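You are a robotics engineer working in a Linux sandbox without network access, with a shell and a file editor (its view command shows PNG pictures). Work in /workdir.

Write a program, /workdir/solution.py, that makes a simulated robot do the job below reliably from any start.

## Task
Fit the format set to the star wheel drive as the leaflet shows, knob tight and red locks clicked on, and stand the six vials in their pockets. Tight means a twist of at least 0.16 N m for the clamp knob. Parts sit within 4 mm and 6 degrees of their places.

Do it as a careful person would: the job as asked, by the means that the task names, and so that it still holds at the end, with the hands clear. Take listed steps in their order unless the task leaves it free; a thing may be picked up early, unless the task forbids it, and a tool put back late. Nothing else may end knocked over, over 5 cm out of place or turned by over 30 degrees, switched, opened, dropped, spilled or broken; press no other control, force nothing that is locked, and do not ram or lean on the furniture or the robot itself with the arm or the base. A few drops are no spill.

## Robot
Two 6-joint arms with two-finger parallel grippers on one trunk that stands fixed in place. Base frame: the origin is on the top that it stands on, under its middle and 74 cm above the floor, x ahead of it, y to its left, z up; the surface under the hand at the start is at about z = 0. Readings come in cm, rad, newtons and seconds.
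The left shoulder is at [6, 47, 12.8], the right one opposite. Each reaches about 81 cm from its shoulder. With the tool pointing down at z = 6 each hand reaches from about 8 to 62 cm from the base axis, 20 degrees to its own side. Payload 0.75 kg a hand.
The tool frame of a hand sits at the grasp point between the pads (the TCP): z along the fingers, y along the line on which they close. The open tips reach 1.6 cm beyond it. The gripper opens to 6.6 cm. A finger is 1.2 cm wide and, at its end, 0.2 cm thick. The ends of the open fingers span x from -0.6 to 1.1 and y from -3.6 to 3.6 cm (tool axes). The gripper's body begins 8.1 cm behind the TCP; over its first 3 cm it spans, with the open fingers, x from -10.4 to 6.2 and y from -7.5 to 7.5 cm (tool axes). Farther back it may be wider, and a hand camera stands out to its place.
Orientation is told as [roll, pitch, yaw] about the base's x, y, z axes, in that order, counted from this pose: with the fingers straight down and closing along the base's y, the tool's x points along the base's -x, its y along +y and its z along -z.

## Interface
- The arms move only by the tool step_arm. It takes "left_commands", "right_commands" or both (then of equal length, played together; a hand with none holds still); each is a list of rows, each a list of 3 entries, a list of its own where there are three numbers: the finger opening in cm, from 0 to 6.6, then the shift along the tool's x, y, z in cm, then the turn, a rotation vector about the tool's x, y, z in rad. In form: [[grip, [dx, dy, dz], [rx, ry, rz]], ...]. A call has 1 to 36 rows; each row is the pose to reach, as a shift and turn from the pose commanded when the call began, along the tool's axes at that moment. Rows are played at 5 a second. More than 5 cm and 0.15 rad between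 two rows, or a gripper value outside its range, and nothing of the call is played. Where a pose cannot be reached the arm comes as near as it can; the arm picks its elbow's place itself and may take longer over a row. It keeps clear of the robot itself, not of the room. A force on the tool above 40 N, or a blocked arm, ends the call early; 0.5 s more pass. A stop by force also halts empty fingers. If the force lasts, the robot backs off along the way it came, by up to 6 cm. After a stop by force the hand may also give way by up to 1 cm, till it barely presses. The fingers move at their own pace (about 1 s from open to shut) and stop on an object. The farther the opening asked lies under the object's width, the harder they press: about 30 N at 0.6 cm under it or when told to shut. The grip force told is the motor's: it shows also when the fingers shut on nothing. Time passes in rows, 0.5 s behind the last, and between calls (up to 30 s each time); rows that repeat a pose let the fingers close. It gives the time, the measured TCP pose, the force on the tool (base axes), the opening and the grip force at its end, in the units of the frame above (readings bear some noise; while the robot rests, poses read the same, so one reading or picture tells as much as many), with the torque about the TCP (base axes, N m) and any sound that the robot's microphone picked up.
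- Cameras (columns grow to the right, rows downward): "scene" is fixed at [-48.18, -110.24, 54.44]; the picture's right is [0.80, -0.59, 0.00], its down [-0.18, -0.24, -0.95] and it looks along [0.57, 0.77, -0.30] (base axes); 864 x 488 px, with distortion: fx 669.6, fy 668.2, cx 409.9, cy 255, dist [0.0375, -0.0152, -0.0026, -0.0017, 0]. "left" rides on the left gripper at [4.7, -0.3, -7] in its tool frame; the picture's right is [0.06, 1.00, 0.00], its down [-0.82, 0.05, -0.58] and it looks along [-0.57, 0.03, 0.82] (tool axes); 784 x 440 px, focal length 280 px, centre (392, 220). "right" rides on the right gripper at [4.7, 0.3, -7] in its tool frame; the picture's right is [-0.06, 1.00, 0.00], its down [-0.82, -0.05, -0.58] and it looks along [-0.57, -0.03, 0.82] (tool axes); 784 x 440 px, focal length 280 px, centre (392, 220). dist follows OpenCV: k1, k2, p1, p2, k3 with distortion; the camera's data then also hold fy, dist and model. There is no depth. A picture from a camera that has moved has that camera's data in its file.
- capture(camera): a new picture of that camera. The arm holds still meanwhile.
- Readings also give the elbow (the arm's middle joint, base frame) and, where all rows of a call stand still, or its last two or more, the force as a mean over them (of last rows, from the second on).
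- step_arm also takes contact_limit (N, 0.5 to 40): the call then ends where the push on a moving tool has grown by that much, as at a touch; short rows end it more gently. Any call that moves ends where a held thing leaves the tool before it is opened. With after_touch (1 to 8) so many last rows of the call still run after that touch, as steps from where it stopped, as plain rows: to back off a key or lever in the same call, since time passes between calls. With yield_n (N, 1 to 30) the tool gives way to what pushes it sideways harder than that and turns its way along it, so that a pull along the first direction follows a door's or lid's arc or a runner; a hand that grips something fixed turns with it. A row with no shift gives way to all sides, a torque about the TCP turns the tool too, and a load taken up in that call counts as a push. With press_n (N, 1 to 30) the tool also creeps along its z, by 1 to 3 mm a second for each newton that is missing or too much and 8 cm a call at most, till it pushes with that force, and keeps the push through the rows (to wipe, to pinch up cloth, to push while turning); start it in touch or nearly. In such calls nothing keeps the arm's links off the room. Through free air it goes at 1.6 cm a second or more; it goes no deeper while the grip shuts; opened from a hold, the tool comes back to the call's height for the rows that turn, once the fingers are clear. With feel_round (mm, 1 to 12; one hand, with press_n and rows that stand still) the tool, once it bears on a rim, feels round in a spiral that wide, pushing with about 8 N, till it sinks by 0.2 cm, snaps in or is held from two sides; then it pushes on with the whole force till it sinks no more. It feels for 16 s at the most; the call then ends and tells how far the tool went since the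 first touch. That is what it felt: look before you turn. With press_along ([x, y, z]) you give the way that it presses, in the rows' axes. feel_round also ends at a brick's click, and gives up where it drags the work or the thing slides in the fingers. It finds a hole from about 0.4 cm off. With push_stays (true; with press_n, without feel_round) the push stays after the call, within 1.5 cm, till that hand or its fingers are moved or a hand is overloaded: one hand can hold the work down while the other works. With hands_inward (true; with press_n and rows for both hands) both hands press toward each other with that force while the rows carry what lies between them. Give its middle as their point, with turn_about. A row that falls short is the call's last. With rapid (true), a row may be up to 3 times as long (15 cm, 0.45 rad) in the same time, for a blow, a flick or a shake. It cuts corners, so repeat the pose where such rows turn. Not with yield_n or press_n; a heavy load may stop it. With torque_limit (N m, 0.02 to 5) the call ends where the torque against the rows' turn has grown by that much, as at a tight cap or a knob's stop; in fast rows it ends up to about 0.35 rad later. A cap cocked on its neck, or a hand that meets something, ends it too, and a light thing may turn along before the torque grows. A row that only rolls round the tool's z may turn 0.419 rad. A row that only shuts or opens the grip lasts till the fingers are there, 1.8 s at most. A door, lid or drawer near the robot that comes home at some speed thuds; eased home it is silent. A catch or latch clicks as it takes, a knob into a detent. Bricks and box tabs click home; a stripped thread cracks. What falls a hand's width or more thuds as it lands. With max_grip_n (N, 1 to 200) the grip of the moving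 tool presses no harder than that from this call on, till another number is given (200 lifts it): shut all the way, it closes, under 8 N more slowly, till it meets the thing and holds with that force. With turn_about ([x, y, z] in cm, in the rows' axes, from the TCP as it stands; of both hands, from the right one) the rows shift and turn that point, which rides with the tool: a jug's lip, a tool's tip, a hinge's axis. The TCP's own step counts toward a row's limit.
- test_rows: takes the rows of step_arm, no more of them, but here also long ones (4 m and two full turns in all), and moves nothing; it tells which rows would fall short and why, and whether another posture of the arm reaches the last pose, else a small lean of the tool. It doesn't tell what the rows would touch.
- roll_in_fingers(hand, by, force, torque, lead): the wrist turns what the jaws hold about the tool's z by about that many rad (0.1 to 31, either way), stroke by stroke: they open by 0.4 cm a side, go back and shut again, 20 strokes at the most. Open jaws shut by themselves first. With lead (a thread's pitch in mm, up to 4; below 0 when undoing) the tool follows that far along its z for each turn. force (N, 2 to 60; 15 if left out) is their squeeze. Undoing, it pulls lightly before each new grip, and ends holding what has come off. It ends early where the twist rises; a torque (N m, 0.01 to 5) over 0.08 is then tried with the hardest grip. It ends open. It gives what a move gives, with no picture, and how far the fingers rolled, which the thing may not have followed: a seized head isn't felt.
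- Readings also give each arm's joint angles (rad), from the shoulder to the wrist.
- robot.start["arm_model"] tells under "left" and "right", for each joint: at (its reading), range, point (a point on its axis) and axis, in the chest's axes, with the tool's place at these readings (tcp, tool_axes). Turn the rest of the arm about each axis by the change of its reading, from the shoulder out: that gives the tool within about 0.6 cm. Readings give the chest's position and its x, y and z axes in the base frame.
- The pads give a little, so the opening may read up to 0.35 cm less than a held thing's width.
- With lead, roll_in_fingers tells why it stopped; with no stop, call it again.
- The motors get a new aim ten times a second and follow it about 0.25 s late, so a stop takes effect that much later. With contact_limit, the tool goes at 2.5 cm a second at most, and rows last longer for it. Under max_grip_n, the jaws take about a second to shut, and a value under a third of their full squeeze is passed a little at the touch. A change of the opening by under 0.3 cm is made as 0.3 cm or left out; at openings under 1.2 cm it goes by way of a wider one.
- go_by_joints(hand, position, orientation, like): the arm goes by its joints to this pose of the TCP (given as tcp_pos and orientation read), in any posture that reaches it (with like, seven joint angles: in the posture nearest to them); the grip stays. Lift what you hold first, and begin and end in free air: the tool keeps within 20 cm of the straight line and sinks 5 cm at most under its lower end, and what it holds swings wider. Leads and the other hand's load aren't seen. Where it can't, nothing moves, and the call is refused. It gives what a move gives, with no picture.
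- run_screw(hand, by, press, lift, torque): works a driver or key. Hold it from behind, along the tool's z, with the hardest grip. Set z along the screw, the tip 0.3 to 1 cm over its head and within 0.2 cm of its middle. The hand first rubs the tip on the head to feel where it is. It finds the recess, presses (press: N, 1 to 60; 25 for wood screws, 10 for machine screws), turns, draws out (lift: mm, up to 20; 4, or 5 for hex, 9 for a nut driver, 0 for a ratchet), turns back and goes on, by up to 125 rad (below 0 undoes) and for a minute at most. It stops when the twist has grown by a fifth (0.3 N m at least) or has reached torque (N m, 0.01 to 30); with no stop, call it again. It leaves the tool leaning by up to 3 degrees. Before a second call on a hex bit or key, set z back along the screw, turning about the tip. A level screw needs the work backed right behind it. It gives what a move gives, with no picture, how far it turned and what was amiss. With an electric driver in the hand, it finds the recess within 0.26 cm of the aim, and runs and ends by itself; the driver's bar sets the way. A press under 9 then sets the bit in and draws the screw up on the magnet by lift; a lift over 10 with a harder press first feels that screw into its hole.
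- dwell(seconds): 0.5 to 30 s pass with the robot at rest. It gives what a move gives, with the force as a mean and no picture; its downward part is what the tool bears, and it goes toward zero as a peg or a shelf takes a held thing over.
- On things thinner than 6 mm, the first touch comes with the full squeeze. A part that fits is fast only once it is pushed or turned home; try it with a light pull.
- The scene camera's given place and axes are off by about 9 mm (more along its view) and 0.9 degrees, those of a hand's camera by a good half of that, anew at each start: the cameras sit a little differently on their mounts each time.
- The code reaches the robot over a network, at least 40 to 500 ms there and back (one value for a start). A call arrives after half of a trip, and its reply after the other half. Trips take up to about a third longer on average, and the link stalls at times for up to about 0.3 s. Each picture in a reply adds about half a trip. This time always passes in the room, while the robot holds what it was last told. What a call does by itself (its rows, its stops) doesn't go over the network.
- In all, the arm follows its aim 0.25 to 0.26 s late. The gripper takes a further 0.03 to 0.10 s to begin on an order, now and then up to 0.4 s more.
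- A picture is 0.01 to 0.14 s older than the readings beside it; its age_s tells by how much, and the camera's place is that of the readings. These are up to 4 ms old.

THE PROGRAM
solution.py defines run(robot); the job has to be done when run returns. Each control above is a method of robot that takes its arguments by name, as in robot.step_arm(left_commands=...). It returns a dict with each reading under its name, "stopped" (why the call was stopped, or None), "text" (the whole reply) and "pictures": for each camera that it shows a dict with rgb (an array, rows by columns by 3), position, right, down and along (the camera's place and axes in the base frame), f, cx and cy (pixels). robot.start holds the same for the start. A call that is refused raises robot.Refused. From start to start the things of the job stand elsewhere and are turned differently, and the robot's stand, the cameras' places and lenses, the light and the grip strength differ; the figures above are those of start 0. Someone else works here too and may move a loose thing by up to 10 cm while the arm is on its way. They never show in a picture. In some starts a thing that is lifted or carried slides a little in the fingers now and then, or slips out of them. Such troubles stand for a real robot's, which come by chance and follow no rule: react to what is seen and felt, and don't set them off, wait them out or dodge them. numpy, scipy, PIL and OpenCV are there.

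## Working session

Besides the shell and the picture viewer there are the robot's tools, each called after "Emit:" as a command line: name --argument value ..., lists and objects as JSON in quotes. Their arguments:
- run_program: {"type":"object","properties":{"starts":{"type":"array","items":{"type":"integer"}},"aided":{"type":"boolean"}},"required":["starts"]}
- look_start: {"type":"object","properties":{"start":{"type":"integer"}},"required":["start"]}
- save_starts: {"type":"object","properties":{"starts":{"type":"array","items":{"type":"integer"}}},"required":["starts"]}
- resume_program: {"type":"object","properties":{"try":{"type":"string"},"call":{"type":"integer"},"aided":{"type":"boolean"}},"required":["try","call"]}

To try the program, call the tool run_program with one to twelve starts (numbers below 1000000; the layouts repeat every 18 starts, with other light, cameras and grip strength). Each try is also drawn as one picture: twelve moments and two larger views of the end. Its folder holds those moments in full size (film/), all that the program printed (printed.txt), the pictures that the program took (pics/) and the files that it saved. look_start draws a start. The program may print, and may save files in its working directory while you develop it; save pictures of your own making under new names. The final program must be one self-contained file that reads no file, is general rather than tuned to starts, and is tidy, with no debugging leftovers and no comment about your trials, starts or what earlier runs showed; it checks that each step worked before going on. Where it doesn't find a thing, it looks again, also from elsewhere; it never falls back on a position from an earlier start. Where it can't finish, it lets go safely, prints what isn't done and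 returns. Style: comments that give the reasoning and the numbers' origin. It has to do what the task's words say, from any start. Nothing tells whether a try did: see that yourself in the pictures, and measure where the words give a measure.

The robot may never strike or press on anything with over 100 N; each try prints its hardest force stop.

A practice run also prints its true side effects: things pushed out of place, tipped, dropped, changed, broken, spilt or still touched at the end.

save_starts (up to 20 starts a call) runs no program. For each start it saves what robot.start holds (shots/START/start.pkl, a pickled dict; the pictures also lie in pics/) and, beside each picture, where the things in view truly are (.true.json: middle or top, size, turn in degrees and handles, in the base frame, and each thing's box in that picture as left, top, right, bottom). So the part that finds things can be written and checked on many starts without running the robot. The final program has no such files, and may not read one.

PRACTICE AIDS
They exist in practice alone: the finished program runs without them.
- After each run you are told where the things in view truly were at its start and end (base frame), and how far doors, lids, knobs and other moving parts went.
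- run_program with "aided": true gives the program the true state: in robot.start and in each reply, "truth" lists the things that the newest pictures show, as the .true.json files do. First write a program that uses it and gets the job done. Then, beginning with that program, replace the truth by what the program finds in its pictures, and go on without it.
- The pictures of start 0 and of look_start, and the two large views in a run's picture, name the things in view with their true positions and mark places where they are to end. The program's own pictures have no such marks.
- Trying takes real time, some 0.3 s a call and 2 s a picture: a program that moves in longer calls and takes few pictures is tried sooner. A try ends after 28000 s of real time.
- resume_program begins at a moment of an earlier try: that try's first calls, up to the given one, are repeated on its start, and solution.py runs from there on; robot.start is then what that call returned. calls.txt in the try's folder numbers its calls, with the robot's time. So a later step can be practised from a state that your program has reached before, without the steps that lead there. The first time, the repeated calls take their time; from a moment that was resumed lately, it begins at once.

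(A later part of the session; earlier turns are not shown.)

```bash
cd /workdir && cat src/h_plan.py src/i_travel.py src/e_arm.py
```

```text
# ---------------------------------------------------------------- choosing grasps

STEP = np.radians(15)
HAND_SPAN = 14     # nothing that stands farther than this from a part is in the hand's way


def grasp(kind, yaw, tilt):
    """The tool's pose in the part's frame. Only the last cm of the fingers touches, around x = 0.3.

    An upright knob is taken on the tool's axis, so that the wrist can turn it.
    """
    R = tool_turn(yaw, tilt)
    pad = np.array([0.0 if kind is KNOB and abs(tilt) < 0.01 else 0.3, 0, FINGER_TIP - kind.depth])
    hold = 0.7 if by_boss(kind, tilt) else kind.hold
    if abs(tilt) < 1 and kind in (RING, WASHER, WHEEL, GUIDE):
        # On a flat part, the lower corner of a tilted fingertip must not reach deeper than a level one.
        hold += max((R @ (pad - [x, 0, FINGER_TIP]))[2] for x in (-0.2, 0.85)) - kind.depth
    # A guide is taken at that place on its arc where the fingers close squarely across it.
    along = GUIDE_CIRCLE * (rz(off_centre(kind, yaw))[:, 0] - [1, 0, 0])
    return pose(UP * hold + along - R @ pad, R)


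def off_centre(kind, yaw):
    return wrap(yaw - pi / 2, pi) * (kind is GUIDE)


def by_boss(kind, tilt):
    """A knob that stands on its head is taken by the boss."""
    return kind is KNOB and abs(tilt) > 2


def grip_width(kind, tilt):
    return 2.25 if by_boss(kind, tilt) else kind.width


def jaw_opening(kind, tilt):
    """Wide enough for a part that is 5 mm off, or a knob taken across its lobes."""
    return min(OPEN, grip_width(kind, tilt) + (1.6 if kind is KNOB else 1.1))


def pose_cost(arm, bodies, T, opening, rise):
    """How awkward it is to come down to T from rise cm above; infinite where that can't be done."""
    if T[2, 2] > -0.5 or abs(T[2, 1]) > 0.6 or not arm.reaches(T) or not arm.reaches(lifted(T, rise), 58.6):
        return np.inf
    gaps = clearances(bodies, T, hand_points(opening))
    if gaps.min() < 0:
        return np.inf
    q = arm.joints_for(T)
    strain = (max(arm.stretch(lifted(T, rise)) - 52, 0) / 5) ** 2 + q[3] ** 2 + (q[5] / 2.2) ** 2 + max(0.8 - q[4], 0) * 4
    return strain + 6 * np.exp(-gaps[1:] / 0.35).sum() + 0.5 * np.exp(-gaps[1:] / 1.2).sum()


class Move:
    """One arm takes a part with the grasp (yaw, tilt) and brings it to the pose goal."""

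    def __init__(self, cost, thing, arm, yaw, tilt, goal):
        self.cost, self.thing, self.arm, self.tilt, self.goal = cost, thing, arm, tilt, goal
        self.grasp = grasp(thing.kind, yaw, tilt)
        self.width, self.opening = grip_width(thing.kind, tilt), jaw_opening(thing.kind, tilt)


def cheapest(moves):
    return min(filter(None, moves), key=lambda move: move.cost, default=None)


class Planner:
    """Weighs the ways to bring one part somewhere, with the table as it is now.

    After a failure the costs are shaken by up to whim, so that the next try goes another way.
    If the part is set down, then beyond the hand's span from the parts in shunned.
    """

    # Tilts of the fingers against the part's axis; those past 50 degrees serve to turn a part over.
    TILTS = np.radians(np.arange(-170, 181, 10))

    def __init__(self, arms, bench, thing, whim=0, shunned=()):
        self.arms, self.bench, self.thing, self.kind = arms, bench, thing, thing.kind
        self.whim, self.dice, self.shunned = whim, np.random.default_rng(whim), shunned
        self.bodies = bench.bodies(without=thing)
        self.known = {}

    def costs(self, arm, X, tilt, rise):
        """The cost of each direction of the grasp, for the part at X."""
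        key = arm.name, X.tobytes(), tilt, rise
            costs = np.array([pose_cost(arm, self.bodies, X @ grasp(self.kind, yaw, tilt), jaw_opening(self.kind, tilt), rise)
                              for yaw in self.kind.grips])
            if self.kind is KNOB and not by_boss(KNOB, tilt):
                # Every other direction meets two lobes head on: that will do for carrying, but not for turning.
                costs[1::2] += 0.5 if tilt else np.inf
            self.known[key] = costs + self.whim * self.dice.random(len(costs))

    def move(self, X, goal, seat=None):
        """The best single move from X to goal, or None. The goal may be turned as the part's symmetry allows.

        Into a seat the fingers tilt by 40 degrees at most, and not at all for the knob; a guide is held at its middle.
        """
        rise, most_tilt = (seat.top + 0.8 - goal[2, 3], 0.7 * (self.kind is not KNOB)) if seat else (4.0, pi)
        lever = abs(off_centre(self.kind, self.kind.grips)) * (1e6 if seat else 6)
        best, grips = None, self.kind.grips
        turns = grips[:, None] - grips
        alike = abs(wrap(turns, self.kind.period or STEP)) < 1e-6
        # Upright fingers hold best; a part that lies over needs them tilted anyway.
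        tilt_cost = 3.0 if max(lean_of(X), lean_of(goal)) < 0.8 else 0.0
        for tilt in sorted(self.TILTS[abs(self.TILTS) <= most_tilt], key=abs):
            base = tilt_cost * tilt ** 2
            for arm in self.arms:
                if best and base > best.cost:
                    return best
                taking = self.costs(arm, X, tilt, 5.0) + np.where(lever < 99, lever, np.inf)
                if taking.min() == np.inf:
                    continue
                total = np.where(alike, base + taking[:, None] + self.costs(arm, goal, tilt, rise), np.inf)
                # All else being equal, the wrist had better roll little between the two places.
                total = total + 0.1 * abs(wrap(heading(goal[:3, 0]) - heading(X[:3, 0]) - turns))
                i, j = np.unravel_index(total.argmin(), total.shape)
                if total[i, j] < (best.cost if best else np.inf):
                    best = Move(total[i, j], self.thing, arm, grips[i], tilt, goal @ pose(R=rz(-turns[i, j])))
        return best

    def to_seat(self, seat):
        return self.move(self.thing.X, seat.X, seat)

    def free_places(self):
        """Places on the bare table with room for the part and the fingers, 5 cm apart, within easy reach first."""
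        grid = np.array([[x, y, 0.5] for x in np.arange(8, 60, 1.5) for y in np.arange(-45, 45, 1.5)])
        room = np.min([prism.distance(apply(body.back, grid)) - body.room for body in self.bodies for prism in body.prisms], 0)
        need = 4.0 if self.kind is GUIDE else self.kind.radius + 1.2
        places = []
        for k in np.argsort(-room):
            if (room[k] > need and self.bench.on_table(grid[k], 8) and not self.bench.behind_drive(grid[k])
                    and all(norm(grid[k] - t.middle) > HAND_SPAN for t in self.shunned)
                    and all(norm(grid[k] - grid[j]) > 5 for j in places)):
                places.append(k)
        places.sort(key=lambda k: norm(grid[k] - self.bench.drive[:3, 3]) - 4 * min(room[k] - need, 5))
        return grid[places] * [1, 1, 0]

    def has_room(self, X):
        skin = np.c_[self.kind.skin, np.zeros(len(self.kind.skin))]
        return clearances(self.bodies, X, skin)[1:].min() > 1.0

    def via(self, turns, onward):
        """The best move to a free place, in one of these turns, from which onward(pose) finds a next move."""
        moves = []
        for place in self.free_places():
            for R in turns:
                Y = pose(place - R @ UP * self.kind.height / 2 * [1, 1, 0] - UP * self.kind.lowest(pose(R=R))[2], R)
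                first = self.has_room(Y) and self.move(self.thing.X, Y)
                second = first and onward(Y)
                if second:
                    first.cost += second.cost
                    moves.append(first)
            if len(moves) >= 6:
                break
        return cheapest(moves)

    def stopover(self, seat):
        """A move to the table that brings the part nearer to being fitted, or None.

        One move turns a part by about 100 degrees at most, so one that stands on its head is laid down first.
        """
        yaws = [rz(k * pi / 6) for k in range(12)]
        move = self.via(yaws if self.kind is GUIDE else yaws[:1], lambda Y: self.move(Y, seat.X, seat))
        if move or pi / 2 not in self.kind.leans:
            return move
        return self.via([R @ ry(pi / 2) @ rz(pi / 6) for R in yaws], lambda Y: self.move(Y, pose([*Y[:2, 3], 0])))


# ---------------------------------------------------------------- getting about

SAFE_HEIGHT = 11.5   # a cm over the fitted knob, the highest thing but the leaflet


def carried_points(arm):
    """The points of the hand and of what it holds."""
    points = hand_points(round(min(max(arm.opening, arm.grip), OPEN), 1))
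    if arm.load:
        skin = apply(arm.hold, arm.load.kind.skin)
        points = np.vstack([points, np.c_[skin, np.zeros(len(skin))]])
    return points


def aloft(arm, T, floor, radius=np.inf):
    """T raised until all that the hand carries is above floor, and drawn in to radius from the waist.

    Where the arm couldn't hold the tool like that, it is tipped about the TCP.
    """
    out = (T[:3, 3] - arm.shoulder) * [1, 1, 0]
    pull = out * min(radius / norm(out) - 1, 0)
    points = carried_points(arm)[:, :3]
    for tip in sorted(np.arange(-0.8, 0.81, 0.1), key=abs):
        U = nudge(T, np.r_[pull, tip * np.cross(out, UP) / norm(out)])
        U = lifted(U, max(floor - apply(U, points)[:, 2].min(), 0))
        if arm.reaches(U, 58.8):
            return U
    return None


def way_to(arm, bodies, goal, rise=0.0):
    """Joints for a clear way to goal: rise cm straight up, then over everything, and down. None if there is none."""
    points = carried_points(arm)
    # A joint that was left at the end of its range comes off it first.
    begin = lifted(arm.tool_at(np.clip(arm.q, arm.limits[:, 0] + 0.15, arm.limits[:, 1] - 0.15)), rise)
    up = arm.line(arm.tool, begin) + [arm.joints_for(begin)] if rise else []

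    def is_clear(path, room):
        return all(arm.elbow_is_clear(q, 1.0) and (clearances(bodies, arm.tool_at(q), points) > room).all() for q in path)

    def room_at(T, wanted):
        """Where the hand begins or ends too near to something, it is enough that it comes no nearer."""
        return np.minimum(clearances(bodies, T, points) - 0.15, wanted)

    step = gap(goal, begin)
    if (norm(step[:2]) < 8 and norm(step[3:]) < 0.6
            and is_clear(arm.line(begin, goal, 1.0), room_at(begin, room_at(goal, 0.1)))):
        return up + arm.line(begin, goal, 1.5)
    for floor, radius in [(SAFE_HEIGHT + extra, r) for extra in (0, 6, 12) for r in (np.inf, 50, 42, 33)]:
        stops = [aloft(arm, begin, floor), aloft(arm, begin, floor, radius), aloft(arm, goal, floor, radius), aloft(arm, goal, floor)]
        if any(T is None for T in stops):
            continue
        joints = [arm.joints_for(T) for T in stops]
        over = [q for a, b in zip(joints, joints[1:]) if norm(a - b) > 0.001 for q in arm.swing(a, b)]
        climb, descent = arm.line(begin, stops[0], 3.0), arm.line(stops[3], goal, 3.0)
        if (is_clear(over, room_at(stops[0], room_at(stops[3], 0.6)))
                and is_clear(climb, room_at(begin, 0)) and is_clear(descent, room_at(goal, 0))):
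            return up + climb + over + descent
    return None


def viewpoint(arm, target, distance, yaw, tilt, row=110):
    """The tool's pose for a picture that shows target in that row of its middle column."""
    R = tool_turn(yaw, tilt)
    ray = R @ arm.mount()[:3, :3] @ np.array([0, (row - 220) / 280, 1])
    return pose(np.asarray(target) - ray / norm(ray) * distance - R @ arm.mount()[:3, 3], R)


def stand_off(arm, bodies, T, floor):
    """A pose 8 cm back along the fingers, or else straight up, and above floor: from there the camera sees what lies at T."""
    for back in (T @ pose([0, 0, -8]), lifted(T, 8)):
        raised = aloft(arm, back, floor)
        if raised is not None and clearances(bodies, raised, hand_points(OPEN)).min() > 0:
            return raised
    return lifted(T, 5)


class Lookout:
    """Chooses high viewpoints from which given spots on the table can be seen well."""

    def __init__(self, bench, samples):
        """samples holds a view of each arm with open fingers: it tells which pixels they cover."""
        self.bench = bench
        spots = np.array([[x, y, 1] for x in np.arange(-14, 80, 2.5) for y in np.arange(-66, 68, 2.5)])
        room = np.min([prism.distance(apply(body.back, spots)) for body in bench.fixtures()[1:] for prism in body.prisms], 0)
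        self.spots = spots[bench.on_table(spots, 1) & (room > 1)]
        self.outlooks = [(view.arm, T, self.covered(view, T @ view.arm.mount()))
                         for view in samples for T in self.poses(view.arm)]

    def poses(self, arm):
        bodies = self.bench.fixtures()
        for bearing in -arm.side * np.arange(-0.25, 1.8, 0.25):
            for radius, height in ((20, 24), (30, 24), (38, 24), (45, 20)):
                for turn in np.arange(-2.4, 2.5, 0.8):
                    for tilt in (0, 0.35):
                        T = pose([*arm.shoulder[:2] + polar(radius, bearing)[0], height], tool_turn(bearing + turn, tilt))
                        if arm.reaches(T) and clearances(bodies, T, hand_points(OPEN)).min() > 2.5:
                            yield T

    def covered(self, view, camera):
        """The spots that a camera sees with 2 cm around them, steeply, and at 6 pixels a cm or more."""
        view = copy.copy(view)
        view.camera = camera
        to = self.spots - view.eye
        good = (norm(to, axis=1) < 46) & (-to[:, 2] > 0.62 * norm(to, axis=1))
        for margin in ([2, 0, 0], [-2, 0, 0], [0, 2, 0], [0, -2, 0]):
            good &= view.shows(view.project(self.spots + margin))
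        good[good] = self.bench.in_sight(self.spots[good], view.eye)
        return good

    def plan(self, wanted, most, earlier=()):
        """Up to most outlooks that see the most of the wanted spots, in an order with short ways.

        They keep 8 cm from the earlier views, so that what was hidden there comes into sight.
        """
        fresh = [o for o in self.outlooks if all(norm(o[1][:3, 3] - view.tool[:3, 3]) > 8 for view in earlier)]
        left, chosen = wanted.copy(), []
        while fresh and len(chosen) < most:
            # Of equal ones, the nearest to the spots is the best.
            arm, T, covered = max(fresh, key=lambda o: (1 - norm(self.spots[left & o[2]] - o[1][:3, 3], axis=1) / 150).sum())
            if (left & covered).sum() < max(1, wanted.sum() // 200):
                break
            chosen.append((arm, T))
            left &= ~covered
        return sorted(chosen, key=lambda c: (c[0].side, c[0].side * c[0].joints_for(c[1])[0]))


# ---------------------------------------------------------------- the arms

OPEN = 6.6
JOINTS = [0, 1, 3, 4, 5, 6]   # the third of the seven readings is a joint that these arms don't have
STIFFNESS = np.array([27, 165, 141, 6.5, 23, 6.5])     # of the joints in N m a rad, as the arm gives way to a push


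class Trouble(Exception):
    """A step didn't work; it may be tried again."""


class Arm:
    """One arm. Its joints are counted alike for both arms: waist, shoulder, elbow, roll, pitch, roll.

    The motors' readings are off by a constant angle in each joint, and the camera sits a little off on
    its mount. Calibration finds both; every pose that goes in or out here is a true one.
    """

    def __init__(self, robot, name):
        self.robot, self.name = robot, name
        self.side = 1 if name == 'left' else -1
        model, chest = robot.start['arm_model'][name], np.array(robot.start['chest position'])
        shoulder, elbow, wrist = np.array(model['point'])[[1, 3, 5]]
        self.shoulder = shoulder + chest
        self.upper, self.fore, self.hand = norm(elbow - shoulder), norm(wrist - elbow), norm(model['tcp'] - wrist)
        self.crank = np.arccos((elbow - shoulder)[2] / self.upper) - model['at'][1]
        self.limits = np.array(model['range'])[JOINTS]
        s = self.side
        axes = np.array([[0.06 * s, -0.818, -0.573], [0.998, 0.049 * s, 0.035 * s], [0, -0.574, 0.819]])
        self.given_mount = pose([4.7, -0.3 * s, -7], rot(rotvec(axes)))
        self.errors = np.zeros(17)     # 6 joint offsets, the camera's nudge on its mount, the base's shift and lean
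        self.biases = []               # of the TCP readings against the poses that come with the pictures
        self.grey = None               # the table's colour in this arm's camera
        self.grip = OPEN
        self.load = self.hold = self.width = None      # the thing in the fingers, its pose in tool axes, its width
        self.heard = ''                # the sounds since this was last emptied
        self.read(robot.start)
        self.lag = np.zeros(6)         # how far each joint's command leads its reading

    # -- kinematics

    def forward(self, q):
        base = rz(q[0])
        R = base @ ry(q[1] + q[2])
        wrist = self.shoulder + base @ ry(q[1] + self.crank) @ UP * self.upper + R[:, 2] * self.fore
        R = R @ rz(q[3]) @ ry(q[4]) @ rz(q[5])
        return pose(wrist + R[:, 2] * self.hand, R)

    def inverse(self, T):
        """The joints for a pose, elbow up and wrist unflipped; too far a pose gets the stretched arm."""
        w = T[:3, 3] - T[:3, 2] * self.hand - self.shoulder
        a, b = self.upper, self.fore
        d = np.clip(norm(w), 5, a + b - 0.01)
        upper = np.arctan2(norm(w[:2]), w[2]) - np.arccos((a * a + d * d - b * b) / (2 * a * d))
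        q = [heading(w), upper - self.crank, np.arccos((d * d - a * a - b * b) / (2 * a * b)) + self.crank]
        R = (rz(q[0]) @ ry(q[1] + q[2])).T @ T[:3, :3]
        return np.r_[q, np.arctan2(R[1, 2], R[0, 2]), np.arccos(np.clip(R[2, 2], -1, 1)), np.arctan2(R[2, 1], -R[2, 0])]

    def base(self, errors):
        return pose(self.shoulder + errors[12:15], rot([*errors[15:], 0])) @ pose(-self.shoulder)

    def tool_at(self, q, errors=None):
        errors = self.errors if errors is None else errors
        return self.base(errors) @ self.forward(q + errors[:6])

    def mount(self, errors=None):
        return nudge(self.given_mount, (self.errors if errors is None else errors)[6:12])

    def joints_for(self, T):
        return self.inverse(inv(self.base(self.errors)) @ T) - self.errors[:6]

    def stretch(self, T):
        """The wrist's distance from the shoulder; the arm is straight at 60.6."""
        return norm(T[:3, 3] - T[:3, 2] * self.hand - self.shoulder)

    def reaches(self, T, stretch=57.5):
        """Near full stretch the joints' friction reads as 30 N and more, and the hand can't be guided."""
        if self.stretch(T) > stretch:
            return False
        q = self.joints_for(T)
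        return bool((q > self.limits[:, 0] + 0.1).all() and (q < self.limits[:, 1] - 0.1).all()
                    and q[4] > 0.3 and abs(q[3]) < 1.6 and self.elbow_is_clear(q))

    def elbow_is_clear(self, q, slack=0.0):
        """A folded arm leans back. On the left a wall stands beside the table, so there the block at the
        top of the upper arm (10 cm wide, 5 deep) stays within 13 cm of the shoulder."""
        corners = np.array([[-2.5, 5, 32.5], [-2.5, -5, 32.5]]) @ (rz(q[0]) @ ry(q[1])).T
        return self.side < 0 or corners[:, 1].max() < 13 + slack

    @property
    def tool(self):
        return self.tool_at(self.q)

    @property
    def held(self):
        """The pose of the thing in the fingers."""
        return self.tool @ self.hold

    @property
    def grips(self):
        """Whether the fingers stand as wide as the thing: the pads give by up to 0.35 cm."""
        return -0.65 < self.opening - self.width < 0.5

    # -- readings

    def read(self, reply):
        roll, pitch, yaw = reply[self.name + '_orientation']
        self.reading = pose(reply[self.name + '_tcp_pos'], rz(yaw) @ ry(pitch) @ rx(roll) @ ry(pi))
        bias = np.median(self.biases, 0) if self.biases else np.zeros(6)
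        self.q = self.inverse(nudge(self.reading, bias))
        self.opening = reply[self.name + '_opening']
        self.twist = float(np.dot(reply[self.name + '_ft_torque'], -self.reading[:3, 2]))     # against a clockwise roll
        self.heard += reply.get('heard') or ''

    def look(self):
        picture = self.robot.capture(camera=self.name)['pictures'][self.name]
        axes = np.array([picture['right'], picture['down'], picture['along']]).T
        read = pose(picture['position'], rot(rotvec(axes))) @ inv(self.given_mount)
        self.biases.append(gap(read, self.reading))
        view = View(picture, None)
        view.arm, view.q, view.opening = self, self.inverse(read), self.opening
        return self.place(view)

    def place(self, view):
        """Gives one of this arm's views its pose, by what is known of the errors now."""
        view.tool = self.tool_at(view.q)
        view.camera = view.tool @ self.mount()
        view.block_fingers(view.tool, view.opening)
        return view

    # -- motion

    def play_band(self, q):
        """How far each joint's command must lead for it to move down and up: its friction, as measured.

        The shoulder's grows with the reach, as it then carries more.
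        """
        reach = self.upper * sin(q[1] + self.crank) + self.fore * sin(q[1] + q[2])
        shoulder = (-0.012 - 0.0007 * max(reach - 28, -8), 0.014 - 0.0002 * (reach - 28))
        return np.array([[-0.003, shoulder[0], -0.009, -0.003, -0.004, -0.004],
                         [0.003, shoulder[1], 0.007, 0.003, 0.004, 0.004]])

    def leads(self, path):
        """The commands that make the joints follow a path, and the last one's lead."""
        turned_at, lag, commands = self.q, self.lag, []
        for q in path:
            low, high = self.play_band(q)
            moved = q - turned_at
            wanted = np.where(moved > 0.001, high, np.where(moved < -0.001, low, lag))
            lag = lag + np.clip(wanted - lag, -0.02, 0.02) if len(commands) < len(path) - 1 else wanted
            turned_at = np.where(abs(moved) > 0.001, q, turned_at)
            commands.append(q + lag)
        return commands, lag

    def play(self, rows, command, **options):
        try:
            reply = self.robot.step_arm(**{self.name + '_commands': rows}, **options)
        except self.robot.Refused as refusal:
            raise Trouble(f'a move was refused ({refusal})') from refusal
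        self.read(reply)
        # After a stop, or a row that falls short, the robot commands the pose that it has come to.
        self.lag = np.zeros(6) if reply['stopped'] or 'out of reach' in reply['text'] else command - self.q
        return reply

    def rows(self, commands):
        """The rows that lead to these commanded joints, counted from the present command."""
        back = inv(self.forward(self.q + self.lag))
        steps = [back @ self.forward(q) for q in commands]
        return [[float(self.grip), T[:3, 3].tolist(), rotvec(T[:3, :3]).tolist()] for T in steps]

    def send(self, commands):
        return self.play(self.rows(commands), commands[-1])

    def is_barred(self, poses):
        """Whether the robot would stop short of one of these poses, to keep clear of its own body."""
        rows = self.rows([self.joints_for(T) for T in poses])
        return "robot's body" in self.robot.test_rows(**{self.name + '_commands': rows})['text']

    def follow(self, path):
        """Goes through free air along these joints, one set a row, with the friction allowed for."""
        while len(path):
            # A call has 36 rows at most, and a row's rotation vector can't pass half a turn.
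            turns = [norm(gap(self.forward(q), self.reading)[3:]) for q in path[:35]]
            n = next((k for k, turn in enumerate(turns) if turn > 2.8), len(turns))
            part, path, begin = path[:n], path[n:], self.q
            commands, lag = self.leads(part)
            reply = self.send(commands if len(path) else commands + commands[-1:])
            if reply['stopped'] or norm(gap(self.forward(self.q), self.forward(part[-1]))[:3]) > 3:
                raise Trouble(f'the {self.name} arm was held up ({reply["stopped"]})')
            # A joint that has moved stands at the edge of its band, wherever the command was thought to be.
            slid = (abs(self.q - begin) > 0.006) & ((self.q - begin) * lag > 0)
            self.lag = np.where(slid, lag, self.eased())

    def rows_between(self, at, length, turn, speed):
        """Joints along at(0..1), eased in and out, at no more than speed cm and 0.12 rad a row."""
        n = int(1.2 * max(length / speed, turn / 0.12)) + 1
        t = np.arange(1, n + 1) / n
        return [at(s) for s in t - 0.2 * sin(2 * pi * t) / (2 * pi)]

    def line(self, begin, goal, speed=2.5):
        """The joints on the straight way between two poses."""
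        step = gap(goal, begin)
        return self.rows_between(lambda s: self.joints_for(nudge(begin, step * s)),
                                 norm(step[:3]), norm(step[3:]), speed)

    def move(self, goal, speed=2.5):
        self.follow(self.line(self.tool, goal, speed))

    def swing(self, begin, end):
        """The joints on the way between two sets, never lower than the straight line between their ends."""
        heights = [self.tool_at(q)[2, 3] for q in (begin, end)]

        def at(s):
            q = begin + (end - begin) * s
            T = self.tool_at(q)
            return self.joints_for(lifted(T, max(0, heights[0] + (heights[1] - heights[0]) * s - T[2, 3])))

        way = [self.tool_at(at(s)) for s in np.linspace(0, 1, 13)]
        steps = np.array([gap(a, b) for a, b in zip(way, way[1:])])
        return self.rows_between(at, 12 * norm(steps[:, :3], axis=1).max(), 12 * norm(steps[:, 3:], axis=1).max(), 3.4)

        self.relax()
        self.grip = opening
        return self.send([self.q + self.lag])

    def sink(self, goal, speed):
        """Goes straight toward a pose that may lie beyond a touch. Each cm beyond it presses with about 5 N."""
        return self.send(self.leads(self.line(self.tool, goal, speed))[0])

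    def eased(self):
        """The commands' lead without any push."""
        return np.clip(self.lag, *self.play_band(self.q))

    def glide(self, command, rest=0):
        """Brings the command there in steps of 0.03 rad at most, and keeps it for rest rows more."""
        now = self.q + self.lag
        return self.send([*np.linspace(now, command, int(abs(command - now).max() / 0.03) + 3)[1:]] + [command] * rest)

    def relax(self):
        """Takes every push off, so that the hand neither jumps nor creeps when the fingers move."""
        return self.glide(self.q + self.play_band(self.q).mean(0))

    def bearing_down(self, goal, force):
        """The command that keeps the load right over goal, at its present height, and presses it down with force N.

        A command that just lies lower would also push it outward, by a third as much: the joints give way unevenly.
        """
        q = self.joints_for(lifted(goal, self.held[2, 3] - goal[2, 3]) @ inv(self.hold))
        heights = np.array([(self.tool_at(q + step) @ self.hold)[2, 3] for step in np.eye(7, 6) * 1e-3])
        levers = (heights[:6] - heights[6]) / 1e-3 / 100
        return q + self.eased() - force * levers / STIFFNESS

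    def rub(self, goal, reach, rows, twist):
        """Scans a patch reach cm to every side of goal under a push of 4 N: the waist sweeps, the wrist shakes.

        The shoulder and the elbow stick and then jump, so they are left out. The commands go 1.6 times as
        far, as the soft joints follow only in part.
        """
        k = np.arange(1, rows + 1)
        steps = np.zeros((rows, 6))
        steps[:, 0] = 1.6 * reach / norm((self.tool[:3, 3] - self.shoulder)[:2]) * sin(2 * pi * k / rows)
        steps[:, 4] = (1.6 * reach / self.hand + 0.004) * np.array([0, 1, 1, 0, -1, -1])[k % 6]
        steps[:, 5] = twist * sin(2 * pi * k / 9)
        return self.send(self.bearing_down(goal, 4) + steps)

    def roll(self, angle, pace, **options):
        """Turns the last joint alone, by pace rad a row. Above 0 is clockwise, seen along the fingers."""
        turns = np.linspace(0, angle, int(abs(angle) / pace) + 2)[1:]
        rows = [[float(self.grip), [0, 0, 0], [0, 0, turn]] for turn in turns.tolist()]
        return self.play(rows, self.q + self.lag + np.eye(6)[5] * angle, **options)
```

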